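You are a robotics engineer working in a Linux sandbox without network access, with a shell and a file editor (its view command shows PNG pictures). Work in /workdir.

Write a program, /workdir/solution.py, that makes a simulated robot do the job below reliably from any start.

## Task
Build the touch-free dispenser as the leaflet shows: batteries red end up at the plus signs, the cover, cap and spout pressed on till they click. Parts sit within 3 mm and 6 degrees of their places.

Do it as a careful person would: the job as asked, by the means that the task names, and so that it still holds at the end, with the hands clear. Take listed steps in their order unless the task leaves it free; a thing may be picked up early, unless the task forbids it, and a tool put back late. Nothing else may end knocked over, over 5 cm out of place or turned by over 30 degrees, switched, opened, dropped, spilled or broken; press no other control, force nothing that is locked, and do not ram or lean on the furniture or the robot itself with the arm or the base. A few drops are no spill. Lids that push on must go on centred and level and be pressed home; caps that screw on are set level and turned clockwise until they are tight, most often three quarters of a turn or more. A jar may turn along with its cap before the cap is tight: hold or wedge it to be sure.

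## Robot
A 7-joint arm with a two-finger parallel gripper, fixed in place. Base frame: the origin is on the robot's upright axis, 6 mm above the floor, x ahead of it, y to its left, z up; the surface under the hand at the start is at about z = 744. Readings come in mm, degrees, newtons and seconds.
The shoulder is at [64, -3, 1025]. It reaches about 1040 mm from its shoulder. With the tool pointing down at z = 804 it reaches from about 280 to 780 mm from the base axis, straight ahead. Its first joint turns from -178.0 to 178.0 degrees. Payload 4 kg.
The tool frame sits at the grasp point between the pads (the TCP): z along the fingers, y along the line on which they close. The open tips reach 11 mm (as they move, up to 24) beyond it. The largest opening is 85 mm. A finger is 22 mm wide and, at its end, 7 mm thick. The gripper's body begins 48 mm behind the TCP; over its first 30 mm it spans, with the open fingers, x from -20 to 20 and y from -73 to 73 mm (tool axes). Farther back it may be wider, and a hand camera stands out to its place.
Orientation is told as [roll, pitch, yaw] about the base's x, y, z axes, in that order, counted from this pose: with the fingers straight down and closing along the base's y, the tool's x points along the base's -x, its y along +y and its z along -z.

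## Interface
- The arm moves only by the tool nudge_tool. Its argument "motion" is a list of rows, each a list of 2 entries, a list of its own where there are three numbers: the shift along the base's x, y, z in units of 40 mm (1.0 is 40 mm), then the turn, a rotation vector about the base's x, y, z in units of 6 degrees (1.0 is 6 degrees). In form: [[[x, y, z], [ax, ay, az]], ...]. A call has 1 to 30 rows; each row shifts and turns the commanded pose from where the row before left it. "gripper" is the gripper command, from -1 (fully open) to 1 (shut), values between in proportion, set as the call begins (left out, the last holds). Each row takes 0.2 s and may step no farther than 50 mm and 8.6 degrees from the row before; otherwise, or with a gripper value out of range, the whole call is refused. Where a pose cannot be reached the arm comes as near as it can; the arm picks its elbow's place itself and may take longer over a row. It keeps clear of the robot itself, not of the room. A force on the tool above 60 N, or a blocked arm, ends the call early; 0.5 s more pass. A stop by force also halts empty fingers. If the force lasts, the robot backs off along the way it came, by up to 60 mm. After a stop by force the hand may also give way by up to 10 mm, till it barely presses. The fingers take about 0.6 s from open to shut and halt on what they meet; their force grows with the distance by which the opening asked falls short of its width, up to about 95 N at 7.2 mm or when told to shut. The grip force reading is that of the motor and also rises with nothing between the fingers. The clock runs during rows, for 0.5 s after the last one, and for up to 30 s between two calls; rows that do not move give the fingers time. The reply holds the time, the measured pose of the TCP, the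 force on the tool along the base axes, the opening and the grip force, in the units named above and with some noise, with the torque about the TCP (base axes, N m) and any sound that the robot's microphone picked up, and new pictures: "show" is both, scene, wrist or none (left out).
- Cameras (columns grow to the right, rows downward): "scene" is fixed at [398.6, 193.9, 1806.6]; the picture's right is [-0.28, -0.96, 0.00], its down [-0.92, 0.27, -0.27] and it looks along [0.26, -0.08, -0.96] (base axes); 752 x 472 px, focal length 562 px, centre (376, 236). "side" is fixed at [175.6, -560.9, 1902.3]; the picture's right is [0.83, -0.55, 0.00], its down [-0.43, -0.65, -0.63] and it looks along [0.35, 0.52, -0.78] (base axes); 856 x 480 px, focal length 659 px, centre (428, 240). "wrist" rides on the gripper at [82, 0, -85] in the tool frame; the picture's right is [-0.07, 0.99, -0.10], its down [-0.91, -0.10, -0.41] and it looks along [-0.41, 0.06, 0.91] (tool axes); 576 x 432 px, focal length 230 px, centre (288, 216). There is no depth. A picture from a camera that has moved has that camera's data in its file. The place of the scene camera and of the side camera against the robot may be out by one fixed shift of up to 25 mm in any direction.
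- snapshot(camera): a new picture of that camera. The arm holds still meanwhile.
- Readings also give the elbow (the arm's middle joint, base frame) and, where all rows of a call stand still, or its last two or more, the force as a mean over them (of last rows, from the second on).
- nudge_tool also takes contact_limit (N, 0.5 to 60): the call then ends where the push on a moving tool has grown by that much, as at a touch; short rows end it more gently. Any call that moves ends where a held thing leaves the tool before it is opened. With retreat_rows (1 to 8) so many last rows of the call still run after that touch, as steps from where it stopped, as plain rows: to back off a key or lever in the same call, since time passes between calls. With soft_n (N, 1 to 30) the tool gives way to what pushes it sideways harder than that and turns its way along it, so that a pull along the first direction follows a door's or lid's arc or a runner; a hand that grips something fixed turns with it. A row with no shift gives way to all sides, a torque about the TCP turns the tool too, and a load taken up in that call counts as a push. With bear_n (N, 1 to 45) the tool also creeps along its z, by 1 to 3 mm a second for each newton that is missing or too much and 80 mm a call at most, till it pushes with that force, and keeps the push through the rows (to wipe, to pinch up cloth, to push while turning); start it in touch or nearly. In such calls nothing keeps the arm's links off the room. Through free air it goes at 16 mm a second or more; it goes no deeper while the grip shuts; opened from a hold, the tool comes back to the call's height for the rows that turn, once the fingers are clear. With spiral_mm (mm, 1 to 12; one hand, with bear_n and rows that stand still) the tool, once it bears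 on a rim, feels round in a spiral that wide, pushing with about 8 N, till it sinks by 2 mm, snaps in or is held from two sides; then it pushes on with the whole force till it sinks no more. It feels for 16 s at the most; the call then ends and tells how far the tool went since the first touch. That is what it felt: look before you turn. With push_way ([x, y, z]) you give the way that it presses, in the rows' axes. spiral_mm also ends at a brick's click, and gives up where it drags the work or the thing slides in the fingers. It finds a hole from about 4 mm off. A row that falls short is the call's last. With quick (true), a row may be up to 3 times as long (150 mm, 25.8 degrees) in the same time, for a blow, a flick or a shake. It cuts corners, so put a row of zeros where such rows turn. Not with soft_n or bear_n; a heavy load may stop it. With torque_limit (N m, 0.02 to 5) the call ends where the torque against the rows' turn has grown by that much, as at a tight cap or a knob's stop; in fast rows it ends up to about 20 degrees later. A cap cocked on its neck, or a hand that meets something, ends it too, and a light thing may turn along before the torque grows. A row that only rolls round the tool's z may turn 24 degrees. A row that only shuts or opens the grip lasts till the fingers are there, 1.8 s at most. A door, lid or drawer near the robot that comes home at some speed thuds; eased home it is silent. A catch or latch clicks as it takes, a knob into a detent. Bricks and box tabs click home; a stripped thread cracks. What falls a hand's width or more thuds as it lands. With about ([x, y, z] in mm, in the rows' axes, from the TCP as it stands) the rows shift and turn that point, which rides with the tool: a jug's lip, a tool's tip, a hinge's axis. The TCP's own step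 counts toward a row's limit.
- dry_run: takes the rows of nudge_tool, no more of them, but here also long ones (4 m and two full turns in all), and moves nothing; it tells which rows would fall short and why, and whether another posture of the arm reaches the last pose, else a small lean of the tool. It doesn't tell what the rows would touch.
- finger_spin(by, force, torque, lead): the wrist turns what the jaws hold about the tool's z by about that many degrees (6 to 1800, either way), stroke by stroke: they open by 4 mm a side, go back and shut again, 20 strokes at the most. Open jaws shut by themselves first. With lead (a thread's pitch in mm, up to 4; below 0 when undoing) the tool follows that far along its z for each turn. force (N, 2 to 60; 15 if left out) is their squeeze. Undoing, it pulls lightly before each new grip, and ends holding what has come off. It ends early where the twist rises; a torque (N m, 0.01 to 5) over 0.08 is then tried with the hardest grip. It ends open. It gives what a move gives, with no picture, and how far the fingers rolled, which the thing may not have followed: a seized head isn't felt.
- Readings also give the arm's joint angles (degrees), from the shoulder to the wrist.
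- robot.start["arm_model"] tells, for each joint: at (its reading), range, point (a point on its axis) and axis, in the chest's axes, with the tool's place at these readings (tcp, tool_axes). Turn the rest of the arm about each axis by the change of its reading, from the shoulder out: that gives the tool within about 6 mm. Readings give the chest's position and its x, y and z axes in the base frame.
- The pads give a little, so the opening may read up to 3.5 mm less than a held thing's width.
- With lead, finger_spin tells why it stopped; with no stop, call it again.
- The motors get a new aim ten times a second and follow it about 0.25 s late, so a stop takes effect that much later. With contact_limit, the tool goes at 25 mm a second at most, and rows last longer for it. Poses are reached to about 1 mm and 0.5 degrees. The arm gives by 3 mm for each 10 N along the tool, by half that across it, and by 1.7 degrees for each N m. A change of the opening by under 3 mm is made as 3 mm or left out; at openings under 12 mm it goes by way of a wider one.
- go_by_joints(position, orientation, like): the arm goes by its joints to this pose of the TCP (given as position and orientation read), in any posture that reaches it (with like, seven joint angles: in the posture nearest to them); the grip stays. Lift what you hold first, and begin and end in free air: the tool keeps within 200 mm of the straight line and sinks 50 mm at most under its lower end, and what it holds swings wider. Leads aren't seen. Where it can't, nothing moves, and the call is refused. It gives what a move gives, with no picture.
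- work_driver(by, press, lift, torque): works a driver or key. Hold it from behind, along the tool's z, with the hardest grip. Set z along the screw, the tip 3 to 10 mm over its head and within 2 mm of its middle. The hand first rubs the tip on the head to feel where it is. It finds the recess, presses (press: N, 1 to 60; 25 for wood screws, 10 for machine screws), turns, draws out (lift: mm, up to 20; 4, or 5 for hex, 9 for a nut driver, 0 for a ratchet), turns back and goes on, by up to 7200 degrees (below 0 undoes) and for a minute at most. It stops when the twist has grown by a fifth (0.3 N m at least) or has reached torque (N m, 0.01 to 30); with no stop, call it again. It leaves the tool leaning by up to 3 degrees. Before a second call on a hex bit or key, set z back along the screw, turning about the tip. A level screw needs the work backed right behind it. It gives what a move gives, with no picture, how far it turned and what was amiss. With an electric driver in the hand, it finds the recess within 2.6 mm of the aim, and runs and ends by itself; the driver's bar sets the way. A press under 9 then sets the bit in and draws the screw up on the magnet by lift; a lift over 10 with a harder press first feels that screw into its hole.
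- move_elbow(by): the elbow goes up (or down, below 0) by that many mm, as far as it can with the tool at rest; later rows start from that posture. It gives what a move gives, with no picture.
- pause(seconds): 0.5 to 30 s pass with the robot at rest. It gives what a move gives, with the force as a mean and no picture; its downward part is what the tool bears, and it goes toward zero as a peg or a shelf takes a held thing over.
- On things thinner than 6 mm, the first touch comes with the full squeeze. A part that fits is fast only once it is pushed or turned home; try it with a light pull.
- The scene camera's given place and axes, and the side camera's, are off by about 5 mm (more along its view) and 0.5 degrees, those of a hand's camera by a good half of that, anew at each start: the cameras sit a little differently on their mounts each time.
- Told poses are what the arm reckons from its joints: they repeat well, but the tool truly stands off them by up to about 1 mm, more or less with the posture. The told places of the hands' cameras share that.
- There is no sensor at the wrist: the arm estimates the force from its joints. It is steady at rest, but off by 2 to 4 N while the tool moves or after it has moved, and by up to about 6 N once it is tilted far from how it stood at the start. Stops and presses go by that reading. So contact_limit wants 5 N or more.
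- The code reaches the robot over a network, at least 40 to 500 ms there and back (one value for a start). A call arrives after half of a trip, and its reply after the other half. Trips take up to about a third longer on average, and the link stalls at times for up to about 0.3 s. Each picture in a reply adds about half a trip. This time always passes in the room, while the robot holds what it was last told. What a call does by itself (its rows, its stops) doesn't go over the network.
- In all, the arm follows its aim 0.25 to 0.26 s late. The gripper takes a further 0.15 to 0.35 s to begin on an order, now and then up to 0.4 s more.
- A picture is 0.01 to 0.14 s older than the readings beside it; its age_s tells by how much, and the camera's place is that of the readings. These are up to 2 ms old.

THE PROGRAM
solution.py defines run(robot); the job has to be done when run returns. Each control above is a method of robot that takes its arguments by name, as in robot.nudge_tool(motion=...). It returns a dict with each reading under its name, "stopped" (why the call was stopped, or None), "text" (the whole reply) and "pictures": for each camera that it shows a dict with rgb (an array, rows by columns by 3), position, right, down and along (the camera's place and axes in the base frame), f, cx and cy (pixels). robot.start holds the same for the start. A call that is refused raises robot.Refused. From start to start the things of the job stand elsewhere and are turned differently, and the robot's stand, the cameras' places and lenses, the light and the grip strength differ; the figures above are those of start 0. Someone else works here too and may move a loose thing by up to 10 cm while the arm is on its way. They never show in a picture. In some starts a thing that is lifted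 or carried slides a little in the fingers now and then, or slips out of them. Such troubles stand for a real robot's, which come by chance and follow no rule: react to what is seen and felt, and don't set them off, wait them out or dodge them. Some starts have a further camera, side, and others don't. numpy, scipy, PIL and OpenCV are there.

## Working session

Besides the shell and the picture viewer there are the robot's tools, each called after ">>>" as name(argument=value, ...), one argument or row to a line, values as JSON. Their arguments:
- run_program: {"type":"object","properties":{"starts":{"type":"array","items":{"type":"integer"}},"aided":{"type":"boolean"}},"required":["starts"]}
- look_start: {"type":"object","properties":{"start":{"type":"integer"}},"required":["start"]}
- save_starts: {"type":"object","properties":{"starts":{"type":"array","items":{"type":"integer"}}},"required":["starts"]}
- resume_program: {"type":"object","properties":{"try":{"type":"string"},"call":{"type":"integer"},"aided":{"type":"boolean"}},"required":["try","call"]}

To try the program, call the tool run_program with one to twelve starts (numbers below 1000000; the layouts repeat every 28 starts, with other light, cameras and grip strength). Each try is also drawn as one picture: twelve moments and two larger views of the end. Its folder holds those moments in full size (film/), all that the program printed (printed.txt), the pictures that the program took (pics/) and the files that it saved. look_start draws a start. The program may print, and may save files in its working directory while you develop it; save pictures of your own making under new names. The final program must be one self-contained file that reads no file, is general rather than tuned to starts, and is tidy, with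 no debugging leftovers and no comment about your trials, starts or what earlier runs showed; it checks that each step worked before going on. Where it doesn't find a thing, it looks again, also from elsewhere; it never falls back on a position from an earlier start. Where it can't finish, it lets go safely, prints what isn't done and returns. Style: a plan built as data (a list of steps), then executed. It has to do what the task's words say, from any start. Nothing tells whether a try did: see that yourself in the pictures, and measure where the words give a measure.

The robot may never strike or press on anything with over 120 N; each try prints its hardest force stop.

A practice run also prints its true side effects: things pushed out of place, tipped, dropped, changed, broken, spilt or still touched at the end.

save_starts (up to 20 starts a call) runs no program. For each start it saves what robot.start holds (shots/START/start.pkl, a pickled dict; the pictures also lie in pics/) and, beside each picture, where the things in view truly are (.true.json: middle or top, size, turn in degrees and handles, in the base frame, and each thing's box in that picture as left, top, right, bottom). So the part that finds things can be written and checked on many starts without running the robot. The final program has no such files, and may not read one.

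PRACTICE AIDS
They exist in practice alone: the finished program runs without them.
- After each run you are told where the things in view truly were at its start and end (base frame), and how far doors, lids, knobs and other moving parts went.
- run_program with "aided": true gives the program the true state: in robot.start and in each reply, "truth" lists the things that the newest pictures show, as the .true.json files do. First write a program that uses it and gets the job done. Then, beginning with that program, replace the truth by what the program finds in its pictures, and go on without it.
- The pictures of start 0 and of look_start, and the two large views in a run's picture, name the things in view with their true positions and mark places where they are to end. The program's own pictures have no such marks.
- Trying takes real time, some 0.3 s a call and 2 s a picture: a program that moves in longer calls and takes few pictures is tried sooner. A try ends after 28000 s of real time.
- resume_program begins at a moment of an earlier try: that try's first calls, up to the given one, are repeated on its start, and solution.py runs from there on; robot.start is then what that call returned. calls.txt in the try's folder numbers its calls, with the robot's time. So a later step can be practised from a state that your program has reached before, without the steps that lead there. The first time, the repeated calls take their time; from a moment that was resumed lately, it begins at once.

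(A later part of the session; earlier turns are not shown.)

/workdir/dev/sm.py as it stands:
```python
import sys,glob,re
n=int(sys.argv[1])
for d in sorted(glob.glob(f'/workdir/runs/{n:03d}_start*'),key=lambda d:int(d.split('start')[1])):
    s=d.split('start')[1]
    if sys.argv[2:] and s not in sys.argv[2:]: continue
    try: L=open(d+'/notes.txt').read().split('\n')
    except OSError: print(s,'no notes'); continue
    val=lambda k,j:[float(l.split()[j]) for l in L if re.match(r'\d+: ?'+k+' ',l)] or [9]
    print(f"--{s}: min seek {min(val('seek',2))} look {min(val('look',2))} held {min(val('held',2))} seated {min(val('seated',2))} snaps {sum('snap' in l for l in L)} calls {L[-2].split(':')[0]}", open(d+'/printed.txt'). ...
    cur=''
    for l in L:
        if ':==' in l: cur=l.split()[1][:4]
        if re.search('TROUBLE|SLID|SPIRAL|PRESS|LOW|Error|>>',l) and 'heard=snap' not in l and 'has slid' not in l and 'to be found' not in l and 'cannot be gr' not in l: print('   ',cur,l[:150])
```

```bash
cd /workdir && cat src/40_arm.py src/45_grips.py
```

```text
# ------------------------------------------------------------------- the arm

def hand_pose(point, yaw):
    """The hand at a point with its fingers straight down."""
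    return upright(*point, yaw) @ DOWN


def lean_of(tool):
    """The rotation vector that tips an upright hand into this pose's direction."""
    axis = np.cross((0, 0, -1), tool[:3, 2])
    return unit(axis) * angle_between((0, 0, -1), tool[:3, 2])


class Arm:
    """Moves the hand, keeping track of the commanded pose and the latest readings."""

    STILL, TOUCH = [[0, 0, 0], [0, 0, 0]], 7.0

    def __init__(self, robot):
        self.robot, self.mount, self.clicks = robot, np.eye(4), 0
        model = robot.start["arm_model"]
        joints = np.array(model["point"])
        self.shoulder = np.array(robot.start["chest position"]) + np.r_[joints[0, :2], joints[1, 2]]
        self.hand_length = norm(joints[5] - model["tcp"])
        self.upper_arm, self.forearm = norm(joints[3] - joints[1]), norm(joints[5] - joints[3])
        self.read(robot.start)
        self.aim, self.opening = self.pose, FULLY_OPEN
        self.camera = moved(inverse(self.pose), robot.start["pictures"]["wrist"]["position"])
        scene = View(robot.start["pictures"]["scene"])
        self.facing = self.outward(scene.on_level(scene.centre, ROUGH_FLOOR))

    def read(self, reply):
        self.reply, self.gap = reply, reply["finger_gap"]
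        self.force = np.array(reply.get("mean force", reply["wrist_force"]))
        self.pose = shift(*reply["position"])
        self.pose[:3, :3] = Rotation.from_euler("xyz", reply["orientation"], degrees=True).as_matrix() @ DOWN[:3, :3]
        self.clicks += any(word in str(reply.get("heard")) for word in ("snap", "click"))

    def outward(self, point):
        return unit((point - self.shoulder) * (1, 1, 0))

    def easy_yaw(self, point):
        """The hand's yaw with the wrist in the middle of its range."""
        return heading(self.outward(point)) + 180

    def twist(self, tools):
        """How far the hand is turned from its easy yaw. Like the next three, it also takes a stack of poses."""
        side, along = tools[..., :3, 0], tools[..., :3, 2]
        levelled = side + side[..., 2:] / (1.0001 - along[..., 2:]) * (along + (0, 0, -1))
        return wrap(heading(levelled) - heading(self.outward(tools[..., :3, 3])))

    def wrist(self, tools):
        return tools[..., :3, 3] - self.hand_length * tools[..., :3, 2] - self.shoulder

    def spare_reach(self, tools):
        return self.upper_arm + self.forearm - norm(self.wrist(tools))

    def wrist_angles(self, tools):
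        """The forearm's roll, the wrist's bend and the hand's roll, with the elbow up."""
        wrist, along = self.wrist(tools), tools[..., :3, 2]
        span, out = norm(wrist), unit(wrist * (1, 1, 0))
        slope = np.arcsin(wrist[..., 2] / span) - np.arccos(
            np.clip((self.forearm ** 2 + span ** 2 - self.upper_arm ** 2) / (2 * self.forearm * span), -1, 1))
        forearm = out * np.cos(slope)[..., None] + np.sin(slope)[..., None] * (0, 0, 1)
        hinge, twist = unit(np.cross(along, forearm)), self.twist(tools)
        roll = np.degrees(np.arctan2(-dot(hinge, tools[..., :3, 0]), dot(hinge, tools[..., :3, 1])))
        return angle_between(hinge, np.cross(out, (0, 0, 1))), angle_between(forearm, along), twist + wrap(roll - twist)

    def strain(self, tools):
        """A cost for each pose that grows as the arm nears its limits, and is infinite beyond them."""
        swivel, bend, roll = self.wrist_angles(tools)
        spare, winding = self.spare_reach(tools), np.maximum(np.abs(roll), np.abs(self.twist(tools)))
        lean = angle_between(tools[..., :3, 2], (0, 0, -1))
        cost = (lean / 25) ** 2 + lean / 60 + 3 * ramp(spare, 40, 0) ** 2 + ramp(winding, 100, 175) ** 2
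        cost = cost + ramp(bend, 45, 20) + ramp(bend, 100, 112)
        return np.where((spare > 5) & (bend > 20) & (bend < 112) & (swivel < 100) & (winding < 172) & (lean < 73),
                        cost, np.inf)

    def within_reach(self, tool, pivot=None, spare=15.0):
        """The pose, leant about the pivot just enough for the arm to reach it."""
        pivot = tool[:3, 3] if pivot is None else pivot
        lean = about(pivot, turn(*np.cross(self.outward(pivot), (0, 0, 0.25))))
        for _ in range(240):
            if self.spare_reach(tool) >= spare and self.wrist_angles(tool)[1] < 113:
                break
            tool = lean @ tool
        return tool

    def unwind(self, height):
        """Takes up the plain posture, elbow up and wrist untwisted, over the middle of the bench."""
        point = np.r_[(self.shoulder + 500 * self.facing)[:2], height]
        self.read(self.robot.go_by_joints(position=point.tolist(), orientation=[0, 0, float(wrap(self.easy_yaw(point)))],
                                          like=[float(heading(self.facing)), 25, 0, 70, 0, 85, 0]))
        self.aim = self.pose

    def follow(self, poses, still=0, **options):
        """Goes through the poses, one a row; tells whether it got to the last."""
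        rows = [[((end - start)[:3, 3] / 40).tolist(), (rotation_between(start, end) / 6).tolist()]
                for start, end in zip([self.aim] + poses, poses)] + [self.STILL] * still
        show = options.pop("show", "none")
        for first in range(0, len(rows), 30):
            self.read(self.robot.nudge_tool(motion=rows[first:first + 30], **options,
                                            show=show if first + 30 >= len(rows) else "none"))
            if self.reply["stopped"] or "out of reach" in self.reply["text"] or "bear_n" in options:
                self.aim = self.pose
                return False
        self.aim = poses[-1] if poses else self.aim
        return True

    def line(self, goal, pace=10.0, **options):
        """Goes straight to a pose, at pace mm a row."""
        travel, rotation = (goal - self.aim)[:3, 3], rotation_between(self.aim, goal)
        count = int(max(norm(travel) / pace, norm(rotation) / 4)) + 1
        return self.follow([nudged(self.aim, np.r_[travel, rotation] * row / count)
                            for row in range(1, count + 1)], **options)

    def travel(self, goal, height, **options):
        """Rises to a height, swings over without winding the wrist past its ends, and sinks to the goal."""
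        def coordinates(tool, z, twist):
            offset = tool[:3, 3] - self.shoulder
            return np.r_[norm(offset[:2]), heading(offset), z, twist, lean_of(tool)[:2]]

        def pose_at(radius, bearing, z, twist, lean_x, lean_y):
            point = np.r_[self.shoulder[:2] + radius * turn(z=bearing)[:2, 0], z]
            spare = min(15.0, *(self.spare_reach(end) + norm(point - end[:3, 3]) / 10 for end in (self.aim, goal)))
            return self.within_reach(nudged(hand_pose(point, bearing + 180 + twist), (0, 0, 0, lean_x, lean_y, 0)),
                                     spare=spare - 0.01)

        joint = self.reply["joint angles"][6]
        twists = joint + wrap(self.twist(self.aim) - joint), self.twist(goal)
        corners = np.array([coordinates(self.aim, self.aim[2, 3], twists[0]),
                            coordinates(self.aim, max(height, self.aim[2, 3]), twists[0]),
                            coordinates(goal, max(height, goal[2, 3]), twists[1]),
                            coordinates(goal, goal[2, 3], twists[1])])
        poses = []
        for start, end in zip(corners, corners[1:]):
            rows = norm((end - start) / (36, 3, 34, 9, 4, 4))
            count = int(rows + 1.5 * np.sqrt(rows) + 0.9)
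            poses += [pose_at(*start + (end - start) * (1 - np.cos(np.pi * row / count)) / 2)
                      for row in range(1, count + 1)]
        return self.follow(self.eased(poses[:-1] + [goal]), **options)

    def eased(self, poses):
        """The same way, with rows put in wherever one would be too long."""
        way = [self.aim]
        for pose in poses:
            start, step = way[-1], np.r_[(pose - way[-1])[:3, 3], rotation_between(way[-1], pose)]
            count = int(max(norm(step[:3]) / 45, norm(step[3:]) / 8.4)) + 1
            way += [nudged(start, step * row / count) for row in range(1, count + 1)]
        return way[1:]

    def trim(self, point, error):
        """Shifts a point of the hand by a hair. The wrist does it, as its steps are finer than the shoulder's."""
        wrist = self.wrist(self.aim) + self.shoulder
        rotation = np.degrees(np.cross(point - wrist, error)) / norm(point - wrist) ** 2
        self.line(about(wrist, turn(*rotation)) @ self.aim, still=1)

    def sink(self, height, pace=3.0):
        """Goes straight down till the TCP is at a height or the hand touches something."""
        self.line(shift(z=height - self.pose[2, 3]) @ self.aim, pace, contact_limit=self.TOUCH)

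    def bear_down(self, force, done, track):
        """Pushes down harder and harder, up to a force or till done(), and eases off again.

        The arm bends sideways under the push, so the hand is steered back onto the upright through the track.
        """
        start = self.aim
        while not done() and self.force[2] < force and start[2, 3] - self.aim[2, 3] < 100:
            give = 0.2 * unit(self.force[:2]) * np.clip(norm(self.force[:2]) - 2, 0, 5)
            drift = np.clip((self.pose - track)[:2, 3], -2, 2)
            change = np.r_[give - 0.6 * drift, -3.0, 0.4 * rotation_between(self.pose, track)]
            if not self.line(nudged(self.aim, change), pace=2):
                break
            note('  push', self.pose[:3, 3], self.force, self.clicks)  #dev
        self.line(self.pose, pace=5)

    def set_gap(self, gap):
        gap = float(np.clip(gap, 0, FULLY_OPEN))
        if gap != self.opening:
            self.opening = gap
            self.follow([], still=1, gripper=1 - 2 * gap / FULLY_OPEN)

    def look(self):
        """A wrist picture, taken once the hand has come to rest."""
        self.follow([], still=1, show="wrist")
        self.aim = self.pose
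        return View(self.reply["pictures"]["wrist"], self.mount, [Body(gripper_shape(round(self.gap)), self.pose, 1.0)])

    def fixed_views(self):
        for camera in ("scene", "side"):
            if camera in self.robot.start["pictures"]:
                yield View(self.robot.snapshot(camera=camera)["pictures"][camera])


# ----------------------------------------------------------- choosing a grip

# Arrays with one entry for each grip: the tool's pose in the part's frame, the width between the pads,
# the cost, and the hand's poses at the places where that grip has been tried so far.
Grips = namedtuple("Grips", "poses widths costs stops")
PICK_PLAY, RELEASE_PLAY, LIFT, HOVER = 10.0, 7.0, 26.0, 16.0


@functools.cache
def grips_of(kind, scale):
    """The ways to hold a kind of part: tool poses in its frame, and a cost for how slight each hold is."""
    grips = []
    for solid, yaw in kind.holds:
        frame = upright(*solid.centre * scale, yaw)
        across, width, height = solid.half[[1, 0, 2] if yaw == 90 else [0, 1, 2]] * scale
        if 2 * width > FULLY_OPEN - 4.5:
            continue
        flat = across - solid.radius * scale
        face = np.array([(x, 0, z) for x in np.linspace(-flat, flat, int(flat) | 1)
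                         for z in np.linspace(-height, height, int(height * 1.5) + 2)])
        surface = moved(inverse(frame), kind.shape.edges[:, :3] * scale)
        surface = np.unique(np.c_[surface[:, 0].round(), np.abs(surface[:, 1]) > width + 0.5, surface[:, 2].round()], axis=0)
        deepest = np.where(surface[:, 1] > 0, 0.9, -40)
        anchors = np.array([(8 * x, 0, z) for x in range(-int(flat / 11), int(flat / 11) + 1)
                            for z in np.linspace(3 - height, height - 3, int(height / 7) + 2)])
        pad_points = np.array([(x, 0, tip_reach(2 * width) - depth) for x in (0, -5, 5) for depth in (3, 4, 5, 7, 11)])
        for flip, tilt in itertools.product((0, 180), range(-180, 180, 6)):
            attitude = turn(y=tilt) @ turn(z=flip) @ DOWN
            origins = (anchors @ attitude[:3, :3])[:, None] - pad_points
            origins = origins.reshape(-1, 1, 3)
            touch, whole = (points @ attitude[:3, :3] - origins - (0, 0, tip_reach(2 * width)) for points in (face, surface))
            on_pad = (np.abs(touch[..., 0]) < 11) & (touch[..., 2] < 0.01) & (touch[..., 2] > -36)
            centres = (touch * on_pad[..., None]).sum(1) / on_pad.sum(1)[:, None]
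            spreads = np.sqrt((norm(touch - centres[:, None]) ** 2 * on_pad).sum(1) / on_pad.sum(1))
            depths = np.where(on_pad, -touch[..., 2], 0).max(1)
            off_axis = norm(moved(frame @ attitude, centres + origins[:, 0] + (0, 0, tip_reach(2 * width)))[:, :2])
            costs = (4 / spreads) ** 2 + (9 / depths) ** 2 + (centres[:, 0] / 10) ** 2 + off_axis / 12
            costs += 3 * ramp(2 * width, 65, 80)
            free = ~((np.abs(whole[..., 0]) < np.where(whole[..., 2] < -40, 30, 12)) & (whole[..., 2] < deepest)).any(1)
            grips += [(frame @ attitude @ shift(*origin[0]), 2 * width, cost, np.zeros((0, 4, 4)))
                      for origin, cost in zip(origins[free], costs[free]) if cost < 9]
    return Grips(*map(np.array, zip(*grips)))


@functools.cache
def hand_points(width, play):
    """Points on the hand as it opens round a width, with the extra berth that each one wants."""
    gap = round(min(width + play, FULLY_OPEN))
    gripper, tip = gripper_shape(gap), tip_reach(gap)
    points = np.vstack([gripper.edges[:, :3], WRIST.edges[:, :3]])
    berths = 4 * ramp(tip - points[:, 2], 30, 120)
    cells = np.c_[np.rint(points / (3.5 + 3 * berths.round())[:, None]), berths.round()]
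    kept = np.flatnonzero(np.minimum(gripper.distance(points), WRIST.distance(points)) > -0.5)
    kept = kept[np.argsort(-norm(points[kept] + (0, 0, 150)))]
    kept = kept[np.unique(cells[kept], axis=0, return_index=True)[1]]
    kept = kept[np.argsort(-points[kept, 2], kind="stable")]
    return points[kept] + (0, 0, tip_reach(width - 3) - tip), berths[kept]


class Room:
    """The free space above the other bodies round a body, for a hand that comes from above."""

    CELL, HALF, AMPLE = 0.5, 200.0, 5.0

    def __init__(self, body, floor, others):
        self.corner, self.floor = middle_of(body)[:2] - self.HALF, floor
        blocks = [moved(other.pose, solid.corners * other.scale) for other in others for solid in other.shape.solids]
        self.known = cv2.convexHull(np.vstack(blocks + [corners_of(body)])[:, :2].astype(np.float32))[:, 0]
        free = np.ones((int(2 * self.HALF / self.CELL),) * 2, np.uint8)
        tops, layers = [np.inf], [np.full_like(free, 255)]
        for block in sorted(blocks, key=lambda block: -block[:, 2].max()):
            cells = np.rint(((block[:, :2] - self.corner) / self.CELL - 0.5) * 8).astype(np.int32)
            cv2.fillConvexPoly(free, cv2.convexHull(cells), 0, shift=3)
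            tops.append(block[:, 2].max())
            layers.append(cv2.convertScaleAbs(cv2.distanceTransform(free, cv2.DIST_L2, 3).clip(0, 50), alpha=5))
        self.tops, self.layers = np.array(tops[::-1]), np.array(layers[::-1])

    def clearance(self, points, berths=0.0):
        """How far each point stays, sideways, from whatever stands as high as it."""
        cells = np.clip((points[..., :2] - self.corner) / self.CELL, 0, self.layers.shape[1] - 1).astype(int)
        heights = points[..., 2] - berths - 0.8
        gaps = self.layers[np.searchsorted(self.tops, heights), cells[..., 1], cells[..., 0]] * (self.CELL / 5)
        return np.where(heights > self.floor, gaps - berths, 0.0)

    def trespass(self, points):
        """How far the low points stray from the known bodies, to where other things may stand."""
        sides = unit(np.roll(self.known, -1, 0) - self.known)[:, ::-1] * (1, -1)
        beyond = (points[..., :2] @ sides.T - dot(sides, self.known)).max(-1) - 40
        return np.clip(np.minimum(beyond, self.floor + 140 - points[..., 2]), 0, None)

    def crowding(self, tools, width, play):
        """A cost for each hand pose that grows as it nears something, and is infinite if it touches."""
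        points, berths = hand_points(width, play)
        costs, alive = np.full(len(tools), np.inf), np.arange(len(tools))
        for some in (slice(0, 40, 8), slice(0, None, 11), slice(None)):
            spots = points[some] @ tools[alive, :3, :3].transpose(0, 2, 1) + tools[alive, None, :3, 3]
            gaps = self.clearance(spots, berths[some]).min(1)
            alive, spots, gaps = alive[gaps > 1.4], spots[gaps > 1.4], gaps[gaps > 1.4]
        sunk = self.clearance(spots[:, :60:3] - (0, 0, 1.5)).min(1)
        costs[alive] = (2 * ramp(gaps, self.AMPLE, 1) ** 2 + 0.7 * (sunk < 1)
                        + (self.trespass(spots[:, ::11]).max(1) / 25) ** 2)
        return costs


def fitting(arm, grips, turns, slants, body, room, lift, play):
    """Those grips that the hand can take on a resting body, each in the best of the turns that look alike.

    Pads that meet the body at one of the slants tip it square as they shut.
    """
    least, best = np.full(len(grips.costs), np.inf), grips.poses.copy()
    for slant, number in itertools.product(slants, range(turns)):
        tools = body.pose @ turn(z=360 * number / turns) @ grips.poses @ about((0, 0, 16), turn(x=slant))
        costs = np.full(len(tools), np.inf)
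        some = tools[:, 2, 2] < -0.25
        costs[some] = np.maximum(arm.strain(tools[some]), arm.strain(shift(z=lift) @ tools[some])) + abs(slant)
        costs[costs >= least] = np.inf
        for width in np.unique(grips.widths):
            some = np.isfinite(costs) & (grips.widths == width)
            costs[some] += np.concatenate([room.crowding(batch, width, play)
                                           for batch in np.array_split(tools[some], some.sum() // 500 + 1)])
        better = costs < least
        least[better], best[better] = costs[better], tools[better]
    grips = grips._replace(costs=grips.costs + least, stops=np.concatenate([grips.stops, best[:, None]], 1))
    return Grips(*(field[np.isfinite(least)] for field in grips))
```

```bash
cd /workdir && export OMP_NUM_THREADS=1 PYTHONPATH=$PYTHONPATH:dev && python dev/sm.py 18; cat dev/st.py; cat mk.sh
```

```text
--5: min seek 0.68 look 0.7 held 0.6 seated 0.56 snaps 3 calls 358 The dispenser is built.
    pump 172: SLID 0.72 [-0.03 -0.04 -2.02] [0.05 0.26 0.13] T[-0.5,-0.5,2.1] y-0 t1 30.80
    gril 208: SLID 0.77 [-0.07 -0.01 -5.37] [-0.17 0.64 0.13] T[-0.3,0.0,-0.1] y-1 t1 50.40
    stra 261: SPIRAL -0.09 stopped in row 2: it sank and bears again, or is held from two sides; the commanded pose is now the measured one [1.13 -0.19 3.84] [
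    cap 285: SPIRAL 12.50 None [1.23 -0.46 5.08] [1.08 -0.15]
    cap 286:TROUBLE the cap does not go in
    cap 295: SPIRAL 11.93 None [-0.92 -0.06 5.48] [1.33 1.59]
    cap 296:TROUBLE the cap does not go in
    cap 301: SPIRAL 12.21 None [-0.17 0.04 5.07] [-0.58 -1.31]
    cap 302:TROUBLE the cap does not go in
    cap 311: SPIRAL 12.30 None [0.01 0.03 5.37] [-0.28 2.06]
    cap 312:TROUBLE the cap does not go in
    cap 321: SPIRAL 0.05 None [-0.19 -0.38 5.33] [2.07 1.22]
--7: min seek 0.73 look 0.2 held 0.53 seated 0.61 snaps 3 calls 289 The dispenser is built.
    batt 68: PRESS -0.88 [0.71 -0.02 2.45]
    cove 124:TROUBLE the cover is not where it was
    cove 144: SLID 0.74 [0.02 -0.11 -5.19] [0.08 0.15 0.56] T[-0.1,-0.9,-1.3] y-1 t0 23.60
--11: min seek 0.83 look 0.82 held 0.7 seated 0.66 snaps 3 calls 318 The dispenser is built.
    cap 280: PRESS -0.81 [1.11 -0.67 0.49]
--13: min seek 0.26 look 0.71 held 0.68 seated 0.55 snaps 3 calls 301 The dispenser is built.
    cap 260: PRESS 0.10 [0.66 0.19 -0.22]
    spou 290: SPIRAL -0.46 stopped in row 2: it sank and bears again, or is held from two sides; the commanded pose is now the measured one [-1.06 0.35 6.57] [
--16: min seek 0.75 look 0.65 held 0.62 seated 0.76 snaps 3 calls 295 The dispenser is built.
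    pump 137: SPIRAL 27.85 stopped in row 2: it sank and bears again, or is held from two sides; the commanded pose is now the measured one [0.09 0.59 8.21] [-
    gril 201: SPIRAL 1.71 stopped in row 2: it sank and bears again, or is held from two sides; the commanded pose is now the measured one [-0.23 -0.20 6.27] [
    cap 261: SPIRAL 0.66 stopped in row 2: it sank and bears again, or is held from two sides; the commanded pose is now the measured one [-1.11 0.66 7.26] [-
    spou 290: SPIRAL -1.31 stopped in row 2: it sank and bears again, or is held from two sides; the commanded pose is now the measured one [-1.47 -0.47 5.54] 
--23: min seek 0.67 look 0.46 held 0.61 seated 0.7 snaps 3 calls 359 The dispenser is built.
    cap 255: SPIRAL 1.10 stopped in row 2: it sank and bears again, or is held from two sides; the commanded pose is now the measured one [-0.46 -1.37 6.60] [
    cap 271: PRESS -0.85 [0.98 -0.14 0.35]
    spou 310:TROUBLE the spout is not where it was
    spou 354: SPIRAL -3.21 stopped in row 2: it sank and bears again, or is held from two sides; the commanded pose is now the measured one [-0.23 -1.63 5.58] 
import sys,glob,re
n,name=int(sys.argv[1]),sys.argv[2]
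for s in sys.argv[3:]:
    on=False; print('--',s); o=''
    for l in open(glob.glob(f'/workdir/runs/{n:03d}_start{s}')[0]+'/notes.txt'):
        l=l.rstrip()
        if ':==' in l: on=l.split('== ')[1].startswith(name)
        if not on or re.search(' look | down | grip ',l): continue
        if ' push ' in l:
            v=[float(x) for x in re.findall(r'-?\d+\.\d+',l)]
            if not o: p0=v[:3]
            o+=' (%.1f %.1f %.1f|%.0f %.0f %.0f)'%(v[0]-p0[0],v[1]-p0[1],v[2]-p0[2],*v[3:6]); continue
        if o: print('  push',o); o=''
        if ' align ' in l: print(l.split(' [')[1],end=' '); continue
        print(l[:125])
#!/bin/sh
cd /workdir
if [ "$1" = final ]; then cat src/*.py | grep -v '#dev$' > solution.py; else cat src/*.py dev/hooks.py $1 > solution.py; fi
python -c "import ast;ast.parse(open('solution.py').read())"; wc -l solution.py
```

```bash
cd /workdir && grep -n "" runs/018_start5/notes.txt | sed -n '/== tank/,/== spout/p' | cut -d: -f2- | grep -v -E " push | look | down | grip " | cut -c1-170
```

```text
230:== tank tank 1.32 True lean 12.11 w 48.58 t 481.60
239: lift [1.60 -0.10 -2.70]
241: held 0.76 [0.11 0.13 0.42] [0.01 -0.24 0.06] T[-0.9,-0.7,-0.4] y0 t1 48.40
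242: align [-0.18 -0.21] [0.00 -0.14 0.22]
243: in 0.16 of 23.32 True [2.00 -0.80 -0.90] 1
246: seated 0.81 [0.02 -0.21 0.37] [0.43 0.10 -0.36] T[0.5,-0.7,0.0] y-0 t0
246:== strainer strainer 5.40 True lean 1.56 w 27.98 t 516.00
256: lift [-1.30 -2.80 -2.90]
258: held 0.73 [-0.12 -0.23 -0.33] [-0.16 -0.13 -0.00] T[0.8,-0.4,0.9] t1 27.20
258: host 0.86 [-0.36 -0.30 0.02]
259: align [-0.08 -0.17] [0.19 0.04 0.04]
260: in 11.71 of 29.15 True [1.30 0.80 0.80] 1
261: SPIRAL -0.09 stopped in row 2: it sank and bears again, or is held from two sides; the commanded pose is now the measured one [1.13 -0.19 3.84] [-2.26 0.25]
264: seated 0.89 [-0.70 -0.45 0.12] [-0.07 -0.16 0.00] T[-0.8,-0.2,0.0] t0
264:== cap cap 1.00 True lean 1.15 w 41.10 t 549.90
275: lift [1.40 -0.30 -4.00]
278: held 0.67 [-0.01 -0.18 -0.59] [-0.24 -0.06 0.00] T[-0.3,-0.8,0.4] t1 40.40
278: host 0.72 [-0.06 -0.76 0.01]
279: align [0.39 -0.45] [-0.00 0.21 0.36]
280: align [0.29 -0.45] [-0.00 0.21 0.36]
281: align [-0.61 0.15] [-0.00 0.21 0.36]
282: align [-0.26 -0.17] [-0.02 0.31 0.36]
284: in 13.60 of 15.55 True [1.80 -0.90 -2.10] 1
285: SPIRAL 12.50 None [1.23 -0.46 5.08] [1.08 -0.15]
286:TROUBLE the cap does not go in
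286:== cap cap 0.00 True lean 0.42 w 41.10 t 606.90
288: held 0.70 [-0.25 -0.07 -0.17] [-0.02 -0.06 0.01] T[0.0,-0.5,0.1] t1 40.40
288: host 0.82 [1.01 -0.47 0.00]
289: align [0.33 -0.21] [0.48 0.07 -0.03]
290: align [0.33 -0.31] [0.48 0.07 -0.03]
291: align [0.33 -0.21] [0.48 0.07 -0.03]
292: align [-0.47 0.29] [0.48 0.07 -0.03]
294: in 12.53 of 15.55 True [-0.60 -0.70 -1.70] 1
295: SPIRAL 11.93 None [-0.92 -0.06 5.48] [1.33 1.59]
296:TROUBLE the cap does not go in
296:== cap cap 0.00 True lean 0.22 w 41.10 t 635.50
298: held 0.74 [-0.02 0.07 0.18] [-0.01 -0.09 -0.00] T[0.6,-0.3,0.5] t0 40.40
298: host 0.78 [0.99 -0.09 0.02]
299: align [-0.13 -0.01] [0.31 0.02 -0.07]
300: in 13.51 of 15.55 True [1.00 0.00 -2.10] 1
301: SPIRAL 12.21 None [-0.17 0.04 5.07] [-0.58 -1.31]
302:TROUBLE the cap does not go in
302:== cap cap 0.01 True lean 0.14 w 41.10 t 660.20
304: held 0.75 [0.00 -0.03 -0.01] [-0.11 -0.09 0.01] T[0.9,-0.9,0.7] t1 40.40
304: host 0.82 [0.82 -0.06 -0.00]
305: align [0.38 -0.47] [-0.38 0.02 -0.07]
306: align [0.38 -0.37] [-0.38 0.02 -0.07]
307: align [-0.62 0.03] [-0.38 0.02 -0.07]
308: align [-0.62 0.03] [-0.38 0.02 -0.07]
310: in 12.40 of 15.55 True [1.40 2.00 -1.80] 1
311: SPIRAL 12.30 None [0.01 0.03 5.37] [-0.28 2.06]
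312:TROUBLE the cap does not go in
312:== cap cap 0.01 True lean 0.61 w 41.10 t 688.80
314: held 0.79 [0.18 -0.03 -0.15] [-0.10 -0.08 0.00] T[0.1,-0.8,0.1] t1 40.40
314: host 0.62 [-0.16 0.32 0.02]
315: align [-0.71 0.18] [0.18 -0.11 -0.04]
316: align [0.75 -0.24] [-0.02 -0.56 0.05]
317: align [-0.35 0.26] [-0.02 -0.56 0.05]
318: align [-0.35 0.26] [-0.02 -0.56 0.05]
320: in 12.55 of 15.55 True [1.80 -1.60 -1.10] 1
321: SPIRAL 0.05 None [-0.19 -0.38 5.33] [2.07 1.22]
330:   >> heard=snap
334: seated 1.16 [0.50 -0.02 -0.21] [1.16 0.35 0.00] T[0.9,0.8,-1.0] t0
334:== spout spout 0.28 True lean 2.28 w 21.38 t 732.00
```

```bash
cd /workdir && cat src/30_edges.py src/35_find.py
```

```text
# ------------------------------------------------------- fitting shapes to edges

Body = namedtuple("Body", "shape pose scale")
Trace = namedtuple("Trace", "points features weights pixels normals")


def middle_of(body):
    return moved(body.pose, body.shape.middle * body.scale)


def corners_of(body):
    return moved(body.pose, body.shape.corners * body.scale)


def resting(shape, scale, point, attitude):
    """A body that rests in an attitude with its middle over a point of a level surface."""
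    body = Body(shape, placed(attitude, (0, 0, 0)), scale)
    return body._replace(pose=placed(attitude, point - np.r_[middle_of(body)[:2], corners_of(body)[:, 2].min()]))


class View:
    """A picture with its camera's pose and the bodies that ride along in front of that camera."""

    def __init__(self, picture, mount=np.eye(4), riders=()):
        self.rgb = np.asarray(picture["rgb"])
        self.smooth = cv2.GaussianBlur(self.rgb.astype(np.float32), (0, 0), 0.6)
        self.focal = picture["f"]
        self.centre = np.array([picture["cx"], picture["cy"]]) - 0.5
        self.told = shift(*picture["position"])
        self.told[:3, :3] = np.c_[picture["right"], picture["down"], picture["along"]]
        self.mount, self.riders = mount, list(riders)

    @property
    def pose(self):
        return self.told @ self.mount

    @property
    def eye(self):
        return self.pose[:3, 3]

    def image_of(self, local):
        return self.centre + self.focal * local[..., :2] / np.maximum(local[..., 2:], 1.0)

    def pixels(self, points):
        return self.image_of(moved(inverse(self.pose), points))

    def on_level(self, pixels, z):
        """Where the pixels' rays meet a level plane."""
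        flat = (np.asarray(pixels, float) - self.centre) / self.focal
        rays = np.insert(flat, 2, 1.0, -1) @ self.pose[:3, :3].T
        return self.eye + rays * (z - self.eye[2]) / np.minimum(rays[..., 2:], -1e-3)

    def frames(self, pixels, border=4):
        size = np.array(self.rgb.shape[1::-1])
        return ((pixels > border) & (pixels < size - 1 - border)).all(-1)

    def shows(self, points, others=(), margin=-0.3):
        """Which points are in the picture and hidden neither by the riders nor by other bodies."""
        shown = self.frames(self.pixels(points))
        for bodies, growth in ((self.riders, margin + 0.8), (others, margin)):
            for shape, pose, scale in bodies:
                local = moved(inverse(pose), np.vstack([points[shown], self.eye])) / scale
                shown[shown] = ~shape.hides(local[:-1], local[-1], growth)
        return shown

    def colours(self, pixels):
        if pixels.size == 0:
            return np.zeros(pixels.shape[:-1] + (3,), np.float32)
        grid = pixels.astype(np.float32).reshape(len(pixels), -1, 2)
        colours = cv2.remap(self.smooth, grid, None, cv2.INTER_CUBIC, borderMode=cv2.BORDER_REPLICATE)
        return colours.reshape(pixels.shape[:-1] + (3,))

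    def trace(self, body, others=()):
        """The edge samples of a body that should show in this picture."""
        edges = body.shape.edges_seen_from(moved(inverse(body.pose), self.eye) / body.scale)
        edges = edges[self.shows(moved(body.pose, edges[:, :3] * body.scale), others)]
        pixels, onward = (self.pixels(moved(body.pose, (edges[:, :3] + step * edges[:, 3:6]) * body.scale))
                          for step in (0.0, 0.1))
        weights = np.minimum(edges[:, 12] * norm(onward - pixels) / 0.4, 1.0)
        return Trace(edges[:, :3], edges[:, 13].astype(int), weights, pixels, unit(onward - pixels)[:, ::-1] * (1, -1))

    def edge_offsets(self, trace, reach):
        """For each sample, how many pixels along its normal an edge lies, and how clear it is."""
        steps = np.arange(-reach - 1.0, reach + 1.01, 0.25)
        line = trace.pixels[:, None] + steps[:, None] * trace.normals[:, None]
        beside = trace.normals[:, None, ::-1] * (1, -1)
        profile = sum(self.colours(line + side * beside) for side in (-1.2, 0.0, 1.2)) / 3
        rise = norm(profile[:, 6:] - profile[:, :-6])
        before, here, after, steps = rise[:, :-2], rise[:, 1:-1], rise[:, 2:], steps[4:-4]
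        merit = np.where((here >= before) & (here > after), here / (here + 25) * np.exp(-(steps / reach) ** 2 / 2), 0)
        best = np.arange(len(merit)), merit.argmax(1)
        fine = (before - after)[best] / np.minimum((before + after - 2 * here)[best], -1e-6) / 8
        clear = np.clip((here[best] - 2.5) / 7, 0, 1) * (merit[best] > 0)
        return steps[best[1]] + np.clip(fine, -0.2, 0.2), clear


def support(body, views, others=(), within=0.9):
    """The share of a body's edges that show where they should; small features count nearly as much as large."""
    found, expected = np.zeros((2, int(body.shape.edges[-1, 13]) + 1))
    for view in views:
        trace = view.trace(body, others)
        offsets, clear = view.edge_offsets(trace, within + 0.6)
        np.add.at(found, trace.features, trace.weights * clear * (np.abs(offsets) < within))
        np.add.at(expected, trace.features, trace.weights)
    return (found / (expected + 15)).sum() / max((expected / (expected + 15)).sum(), 0.8)


def fit_edges(bodies_at, spread, views, others, reaches, guides=None):
    """The parameters, about 0 within their spread, that lay the bodies' edges on the pictures'.

    bodies_at(parameters) gives one body for each view. The edges are first sought at the guides, if any.
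    """
    spread = np.asarray(spread, float)
    values = np.zeros(len(spread))
    cameras = [inverse(view.pose) for view in views]
    for reach in reaches:
        traces = [view.trace(body, others) for view, body in zip(views, guides or bodies_at(values * spread))]
        guides = None
        found = [view.edge_offsets(trace, reach) for view, trace in zip(views, traces)]
        offsets = np.concatenate([offset for offset, _ in found])
        trust = np.concatenate([trace.weights * clear for trace, (_, clear) in zip(traces, found)])

        def misses(trial):
            return np.concatenate([
                ((view.image_of(moved(camera @ body.pose, trace.points * body.scale)) - trace.pixels)
                 * trace.normals).sum(1)
                for view, camera, trace, body in zip(views, cameras, traces, bodies_at(trial * spread))]) - offsets

        miss = misses(values)
        slopes = np.stack([(misses(values + 0.01 * step) - miss) / 0.01 for step in np.eye(len(values))], 1)
        change = np.zeros(len(values))
        for width in np.geomspace(reach, max(reach / 5, 0.4), 6):
            weights = trust / (1 + ((miss + slopes @ change) / width) ** 2)
            change = -np.linalg.solve((slopes.T * weights) @ slopes + np.eye(len(values)),
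                                      slopes.T @ (weights * miss) + values)
        values += change
    return values * spread


def nudged(pose, change, pivot=None):
    """A pose after a turn about a pivot (its own origin if none) and a shift."""
    return shift(*change[:3]) @ about(pose[:3, 3] if pivot is None else pivot, turn(*change[3:6])) @ pose


def adjusted(body, change, frame=None):
    """A body shifted and turned in a frame (level, at its middle, if none) and grown by a seventh number."""
    frame = shift(*middle_of(body)) if frame is None else frame
    pose = frame @ nudged(np.eye(4), change) @ inverse(frame) @ body.pose
    return Body(body.shape, pose, body.scale * (1 + sum(change[6:7])))


def fit_pose(body, views, spread, others=(), reaches=(5, 3, 2, 1.5), frame=None):
    """A body laid on the pictures' edges; the spread is that of its shift, turn and growth."""
    change = fit_edges(lambda trial: [adjusted(body, trial, frame)] * len(views), spread, views, others, reaches)
    return adjusted(body, change, frame)


def fit_mount(guides, views):
    """A body and the wrist camera's seat on the hand, fitted together; the guides are the body in each view."""
    body = guides[0]

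    def bodies_at(trial):
        fitted, back = adjusted(body, trial[6:]), inverse(nudged(np.eye(4), trial))
        return [fitted._replace(pose=view.pose @ back @ inverse(view.pose) @ fitted.pose) for view in views]

    spread = (3, 3, 3, 0.4, 0.4, 0.4, 8, 8, 12, 0.05, 0.05, 2, 0.05)
    change = fit_edges(bodies_at, spread, views, (), (3, 4, 3, 2, 1.5, 1.5), guides)
    return adjusted(body, change[6:]), views[0].mount @ nudged(np.eye(4), change)


# ------------------------------------------------------------ finding things

Sighting = namedtuple("Sighting", "merit body")
HUES = {"red": (4, 16, 0.38), "orange": (24, 14, 0.52), "green": (135, 50, 0.15), "blue": (218, 22, 0.32)}


def likeness(rgb, paint):
    """How well each colour, from 0 to 1, passes for a paint."""
    hue, saturation, value = cv2.cvtColor(np.clip(rgb, 1, 255).reshape(-1, 1, 3), cv2.COLOR_RGB2HSV)[:, 0].T
    if paint == "dark":
        match = ramp(value, 150, 90) * ramp(saturation * value, 60, 35)
    elif paint == "pale":
        match = ramp(saturation, 0.45, 0.3)
    else:
        middle, span, vivid = HUES[paint]
        match = ramp(np.abs(wrap(hue - middle)), span * 1.5, span) * ramp(saturation, vivid * 0.65, vivid)
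    return match.reshape(rgb.shape[:-1])


def paint_match(body, views, others=()):
    """How well the pictures show a body's colours where they should be."""
    matches = []
    for solid in (solid for solid in body.shape.solids if solid.paint):
        seen = []
        for view in views:
            eye = moved(inverse(body.pose), view.eye) / body.scale
            skin = solid.skin[solid.skin_normals @ unit(eye - solid.centre) > 0.25]
            for other in (other for other in body.shape.solids if other is not solid):
                skin = skin[~other.hides(skin, eye, 0.8)]
            points = moved(body.pose, skin * body.scale)
            seen += list(view.colours(view.pixels(points[view.shows(points, others, margin=0.8)])))
        matches.append((likeness(np.array(seen), solid.paint).sum() + 3) / (len(seen) + 3) if len(seen) > 3 else None)
    return min((match for match in matches if match is not None), default=0.2 if matches else 1.0)


def merit(body, views, others=()):
    return support(body, views, others) * ramp(paint_match(body, views, others), -0.2, 0.7)


def level_grid(centre, cell, count):
    line = (np.arange(count) - count // 2) * cell
    return centre + np.dstack(list(np.meshgrid(line, line)) + [np.zeros((count, count))])


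def bare_surface(view, points, mostly_bare):
    """Which points of a grid show neither an edge nor another colour than most of the given ones."""
    shown = view.shows(points.reshape(-1, 3), margin=3).reshape(points.shape[:2])
    image = cv2.GaussianBlur(np.log(view.colours(view.pixels(points)).clip(0) + 25), (0, 0), 1.5)
    slope = np.hypot(*(norm(cv2.Sobel(image, cv2.CV_32F, dx, 1 - dx, scale=0.125)) for dx in (1, 0)))
    unlike = image - np.median(image[shown & mostly_bare], 0)
    return shown & (slope < 0.12) & (unlike.std(-1) < 0.085) & (np.abs(unlike.mean(-1)) < 0.55)


def plan_view(views, centre, cell, count, paint):
    """The pictures laid on a level plane: maps of their edges' direction and of a paint."""
    points = level_grid(centre, cell, count)
    total, seen = np.zeros((count, count, 3), np.float32), np.zeros((count, count, 1), np.float32)
    for view in views:
        sparse = points[::6, ::6]
        shown = view.shows(sparse.reshape(-1, 3)).reshape(sparse.shape[:2])
        shown = cv2.resize(shown.astype(np.float32), (count, count))[..., None]
        image = cv2.GaussianBlur(view.colours(view.pixels(points)), (0, 0), 0.7)
        gx, gy = (cv2.Sobel(image, cv2.CV_32F, dx, 1 - dx, scale=0.125) for dx in (1, 0))
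        energy = (gx * gx + gy * gy).sum(-1) + 16.0
        colour = likeness(image, paint) if paint else 0 * energy
        total += shown * np.dstack([(gx * gx - gy * gy).sum(-1) / energy, 2 * (gx * gy).sum(-1) / energy, colour])
        seen += shown
    return total / (seen + 0.3)


def top_edges(body):
    """The edge samples that a body shows from above at its most telling height, and its paint there."""
    edges = body.shape.edges_seen_from(moved(inverse(body.pose), middle_of(body) + (0, 0, 400)) / body.scale)
    points, directions = moved(body.pose, edges[:, :3] * body.scale), edges[:, 3:6] @ body.pose[:3, :3].T
    level = np.abs(points[:, None, 2] - points[:, 2]) < 2.5
    keep = level[(level @ edges[:, 12]).argmax()]
    paints = [body.shape.solids[int(number)].paint for number in edges[keep, 13] if number < len(body.shape.solids)]
    return points[keep], directions[keep], edges[keep, 12], max(paints, key=paints.count, default=None)


def likely_places(body, views, radius, sweep, cell, number):
    """The best matches of a body's top when slid by up to radius and turned through sweep degrees."""
    points, directions, lengths, paint = top_edges(body)
    pivot = (points.min(0) + points.max(0)) / 2
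    extent = int(norm(points - pivot).max() / cell) + 2
    room = int(radius / cell)
    maps = plan_view(views, pivot, cell, 2 * (room + extent) + 1, paint)
    turns = int(np.radians(sweep) * extent / 2.5) + 1
    peaks = []
    for yaw in ((np.arange(turns) + 0.5) / turns - 0.5) * sweep:
        cells = np.rint(moved(turn(z=yaw), points - pivot)[:, :2] / cell).astype(np.int32) + extent
        angles = 2 * np.radians(heading(directions) + yaw + 90)
        stencil = np.zeros((2 * extent + 1, 2 * extent + 1, 3), np.float32)
        cv2.fillConvexPoly(stencil, cv2.convexHull(cells), (0, 0, 1))
        stencil *= 0.5 / stencil.sum()
        np.add.at(stencil, (cells[:, 1], cells[:, 0]),
                  np.c_[np.cos(angles), np.sin(angles), 0 * angles] * lengths[:, None] / lengths.sum())
        scores = cv2.matchTemplate(maps, stencil, cv2.TM_CCORR)
        for _ in range(number):
            _, score, _, spot = cv2.minMaxLoc(scores)
            peaks.append((score, (np.array(spot) - room) * cell, yaw))
            cv2.circle(scores, spot, 5, -1, -1)
    best = []
    for score, slide, yaw in sorted(peaks, key=lambda peak: -peak[0]):
        if len(best) < number and all(norm(slide - other) > 6 * cell or abs(wrap(yaw - angle)) > 30
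                                      for other, angle in best):
            best.append((slide, yaw))
    return [body._replace(pose=shift(*slide) @ about(pivot, turn(z=yaw)) @ body.pose) for slide, yaw in best]


def find(guesses, views, radius, sweep, spread, others=(), cell=1.0, number=5):
    """Sightings of a thing round the guessed bodies, the best first."""
    sightings = []
    for guess in guesses:
        for body in likely_places(guess, views, radius, sweep, cell, number):
            body = fit_pose(body, views, spread, others, (4, 2.5, 1.5))
            sightings.append(Sighting(merit(body, views, others), body))
    return sorted(sightings, key=lambda sighting: -sighting.merit)


def find_held(guess, tool, gap, views):
    """A part between the pads. It is taken to have slid down, or to have swung too, only on clear evidence."""
    skin = moved(inverse(tool) @ guess.pose, np.vstack([solid.skin for solid in guess.shape.solids]) * guess.scale)
    contact = skin[np.argsort(Solid(22, gap, 0, -15, tip_reach(gap)).distance(skin).clip(0) - abs(skin[:, 1]))[:12]]
    down = unit(np.cross(tool[:3, 1], np.cross((0, 0, -1), tool[:3, 1])))
    pads = shift(*moved(tool, contact.mean(0) * (1, 0, 1)))
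    pads[:3, :3] = np.c_[np.cross(tool[:3, 1], down), tool[:3, 1], down]
    firm = fit_pose(guess, views, (0.2, 0.3, 0.5, 0.3, 0.3, 0.5), reaches=(2, 1.5), frame=pads)
    best = Sighting(merit(firm, views), firm)
    for swing, slide in itertools.product((0, -6, 6, -14, 14), range(-6, 22, 3)):
        doubt = 0.45 if swing else 0.1
        if best.merit < 1 - doubt:
            body = fit_pose(adjusted(guess, (0, 0, slide, 0, swing, 0), pads), views,
                            (0.2, 0.3, 2, 0.3, 3 if swing else 0.3, 0.5), reaches=(4, 2.5, 1.5), frame=pads)
            best = max(best, Sighting(merit(body, views) - doubt, body), key=lambda sighting: sighting.merit)
    return best
```

```bash
cd /workdir && export OMP_NUM_THREADS=1 PYTHONPATH=$PYTHONPATH:dev && cat > dev/sp.py <<'E'
import pickle,sys,glob
for d in sys.argv[1:]:
  for f in sorted(glob.glob(f'runs/{d}/log.pkl')):
    L=pickle.load(open(f,'rb'))
    for i,r in enumerate(L):
        if 'call' in r and 'spiral_mm' in r['call'][1]:
            p=L[i-1]
            print(f.split('/')[1],i,'dt %.1f'%(r['t']-p['t']),[round(a-b,1) for a,b in zip(r['position'],p['position'])],p['wrist_force'],r['wrist_force'],{k:v for k,v in r.items() if k not in p and k!='call'}, str(r['stopped'])[:40])
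E
python dev/sp.py '018_*'; python - <<'E'
import pickle
L=pickle.load(open('/workdir/runs/018_start5/log.pkl','rb'))
print(L[285]['text']); print(L[321]['text'])
for i in (278,284,285,294,295,300,301,310,311,320,321,330):
    print(i,L[i]['position'],L[i]['orientation'],L[i]['wrist_force'],L[i]['ft_torque'])
for i in (278,288,298,304,314,334):
    print(i,[(t['name'],t['centre'],t['tilt']) for t in L[i]['truth'] if t['name'].split()[-1] in('cap','tank','strainer')])
E
```

```text
018_start13 290 dt 8.2 [-3.7, 3.1, -11.3] [-0.5, 1.4, -0.5] [-1.9, -0.4, 0.1] {'mean force': [-1.06, 0.35, 6.57], 'the tool went since the first touch': [-3.7, 3.2, -11.3], 'stopped in row 2': 'it sank and bears again, or is held from two sides; the commanded pose is now the measured one'} stopped in row 2: it sank and bears agai
018_start16 137 dt 9.6 [-2.6, -0.3, -5.9] [-0.5, 0.6, 0.8] [0.7, 0.7, 0.8] {'mean force': [0.09, 0.59, 8.21], 'the tool went since the first touch': [-2.6, -0.3, -5.7], 'stopped in row 2': 'it sank and bears again, or is held from two sides; the commanded pose is now the measured one'} stopped in row 2: it sank and bears agai
018_start16 201 dt 4.5 [-3.2, -0.1, -8.4] [-0.2, -0.1, 0.1] [-0.1, -0.1, 0.5] {'mean force': [-0.23, -0.2, 6.27], 'the tool went since the first touch': [-3.5, 0.3, -8.1], 'stopped in row 2': 'it sank and bears again, or is held from two sides; the commanded pose is now the measured one'} stopped in row 2: it sank and bears agai
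018_start16 261 dt 6.4 [-1.8, -1.4, -12.7] [-0.6, -0.6, 1.1] [-1.4, -0.3, 2.0] {'mean force': [-1.11, 0.66, 7.26], 'the tool went since the first touch': [-1.8, -1.4, -12.9], 'stopped in row 2': 'it sank and bears again, or is held from two sides; the commanded pose is now the measured one'} stopped in row 2: it sank and bears agai
018_start16 290 dt 3.8 [1.8, -1.5, -13.2] [-0.2, -0.7, 0.2] [-0.5, -0.4, 0.4] {'mean force': [-1.47, -0.47, 5.54], 'the tool went since the first touch': [1.2, -1.0, -13.0], 'heard': 'snap', 'stopped in row 2': 'it sank and bears again, or is held from two sides; the commanded pose is now the measured one'} stopped in row 2: it sank and bears agai
018_start23 255 dt 14.2 [-0.3, -1.0, -13.0] [-1.3, -0.6, -0.3] [0.3, -0.7, 0.5] {'mean force': [-0.46, -1.37, 6.6], 'the tool went since the first touch': [-0.5, -0.5, -12.8], 'stopped in row 2': 'it sank and bears again, or is held from two sides; the commanded pose is now the measured one'} stopped in row 2: it sank and bears agai
018_start23 354 dt 6.1 [0.9, -3.1, -13.6] [-1.2, -2.2, -0.6] [0.2, -0.6, 0.1] {'mean force': [-0.23, -1.63, 5.58], 'the tool went since the first touch': [1.5, -3.0, -13.5], 'heard': 'snap', 'stopped in row 2': 'it sank and bears again, or is held from two sides; the commanded pose is now the measured one'} stopped in row 2: it sank and bears agai
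018_start5 261 dt 4.5 [-2.8, 0.0, -11.8] [1.3, 0.8, 0.8] [1.6, 1.0, -2.5] {'mean force': [1.13, -0.19, 3.84], 'the tool went since the first touch': [-2.2, 0.1, -11.6], 'stopped in row 2': 'it sank and bears again, or is held from two sides; the commanded pose is now the measured one'} stopped in row 2: it sank and bears agai
018_start5 285 dt 17.2 [0.8, 0.3, -1.1] [1.8, -0.9, -2.1] [-1.9, 1.2, 4.5] {'mean force': [1.23, -0.46, 5.08], 'the tool went since the first touch': [0.9, 0.3, -1.2]} None
018_start5 295 dt 17.2 [1.4, 0.8, -0.6] [-0.6, -0.7, -1.7] [-4.4, -1.3, 5.0] {'mean force': [-0.92, -0.06, 5.48], 'the tool went since the first touch': [1.4, 1.4, 0.0]} None
018_start5 301 dt 17.2 [-1.1, -2.1, -1.3] [1.0, 0.0, -2.1] [2.2, 1.3, 5.0] {'mean force': [-0.17, 0.04, 5.07], 'the tool went since the first touch': [-1.0, -1.7, 0.2]} None
018_start5 311 dt 17.2 [-0.4, 2.8, -0.1] [1.4, 2.0, -1.8] [-1.6, -1.7, 6.3] {'mean force': [0.01, 0.03, 5.37], 'the tool went since the first touch': [-0.3, 2.4, 0.3]} None
018_start5 321 dt 18.1 [1.2, 0.7, -12.5] [1.8, -1.6, -1.1] [-2.4, -2.0, 8.1] {'mean force': [-0.19, -0.38, 5.33], 'the tool went since the first touch': [1.1, 1.0, -0.1]} None
t: 605.7
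position: [682.0, 73.6, 902.2]
orientation: [-0.7, -0.7, 103.3]
wrist_force: [-1.9, 1.2, 4.5]
mean force: [1.23, -0.46, 5.08]
ft_torque: [0.19, 0.16, -0.18]
finger_gap: 40.4
gripper_force: 54.6
joint angles: [13.7, 50.1, 17.9, 56.6, -15.0, 74.7, -74.9]
elbow: [376.0, 70.9, 1293.0]
joints allow a turn about the tool's z of: [110.0, -280.0]
the tool went since the first touch: [0.9, 0.3, -1.2]
chest position: [-0.2, 0.3, 1024.9]
chest axes: [[1.0, 0.0, 0.0002], [0.0, 1.0, 0.0], [-0.0002, 0.0, 1.0]]
t: 717.3
position: [683.5, 76.1, 889.9]
orientation: [0.4, -0.4, 103.7]
wrist_force: [-2.4, -2.0, 8.1]
mean force: [-0.19, -0.38, 5.33]
ft_torque: [-0.09, 0.23, -0.31]
finger_gap: 40.4
gripper_force: 54.4
joint angles: [13.6, 51.8, 17.1, 55.3, -14.2, 75.1, -75.3]
elbow: [384.3, 72.9, 1284.1]
joints allow a turn about the tool's z of: [110.0, -280.0]
the tool went since the first touch: [1.1, 1.0, -0.1]
chest position: [-0.3, 0.3, 1024.9]
chest axes: [[1.0, 0.0, 0.0003], [0.0, 1.0, 0.0001], [-0.0003, -0.0001, 1.0]]
278 [681.5, 74.3, 921.3] [0.0, 0.2, 103.6] [1.0, -0.8, -1.5] [0.14, 0.25, -0.12]
284 [681.2, 73.3, 903.3] [-0.2, -0.2, 103.0] [1.8, -0.9, -2.1] [0.14, 0.3, -0.13]
285 [682.0, 73.6, 902.2] [-0.7, -0.7, 103.3] [-1.9, 1.2, 4.5] [0.19, 0.16, -0.18]
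294 [682.2, 75.0, 902.4] [0.1, 0.2, 103.4] [-0.6, -0.7, -1.7] [-0.1, -0.1, -0.09]
295 [683.6, 75.8, 901.8] [0.2, 0.0, 102.9] [-4.4, -1.3, 5.0] [-0.09, 0.09, -0.12]
300 [682.8, 75.2, 903.2] [0.2, 0.0, 103.4] [1.0, 0.0, -2.1] [-0.02, 0.08, -0.17]
301 [681.7, 73.1, 901.9] [-0.4, -0.3, 102.4] [2.2, 1.3, 5.0] [0.37, 0.31, -0.28]
310 [682.3, 73.8, 902.1] [0.1, -0.8, 103.4] [1.4, 2.0, -1.8] [-0.48, 0.06, -0.07]
311 [681.9, 76.6, 902.0] [0.0, -0.5, 104.7] [-1.6, -1.7, 6.3] [-0.2, -0.12, -0.12]
320 [682.3, 75.4, 902.4] [0.8, -0.7, 103.1] [1.8, -1.6, -1.1] [0.24, 0.17, -0.12]
321 [683.5, 76.1, 889.9] [0.4, -0.4, 103.7] [-2.4, -2.0, 8.1] [-0.09, 0.23, -0.31]
330 [682.2, 75.7, 888.3] [-0.2, -0.4, 103.3] [-5.1, 1.9, 40.0] [-0.13, -0.12, -0.28]
278 [('soap tank', [681.0, 75.0, 822.0], 0), ('tank strainer', [680.0, 75.0, 860.0], 0), ('tank cap', [681.0, 74.0, 902.0], 1)]
288 [('soap tank', [682.0, 75.0, 822.0], 0), ('tank strainer', [682.0, 75.0, 860.0], 0), ('tank cap', [681.0, 72.0, 896.0], 1)]
298 [('soap tank', [682.0, 76.0, 822.0], 0), ('tank strainer', [683.0, 76.0, 860.0], 0), ('tank cap', [682.0, 76.0, 897.0], 0)]
304 [('soap tank', [682.0, 76.0, 822.0], 0), ('tank strainer', [681.0, 75.0, 860.0], 0), ('tank cap', [680.0, 72.0, 897.0], 1)]
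314 [('soap tank', [681.0, 76.0, 822.0], 0), ('tank strainer', [681.0, 77.0, 860.0], 0), ('tank cap', [680.0, 76.0, 895.0], 1)]
334 [('soap tank', [682.0, 76.0, 822.0], 0), ('tank strainer', [682.0, 76.0, 860.0], 0), ('tank cap', [682.0, 76.0, 869.0], 0)]
```

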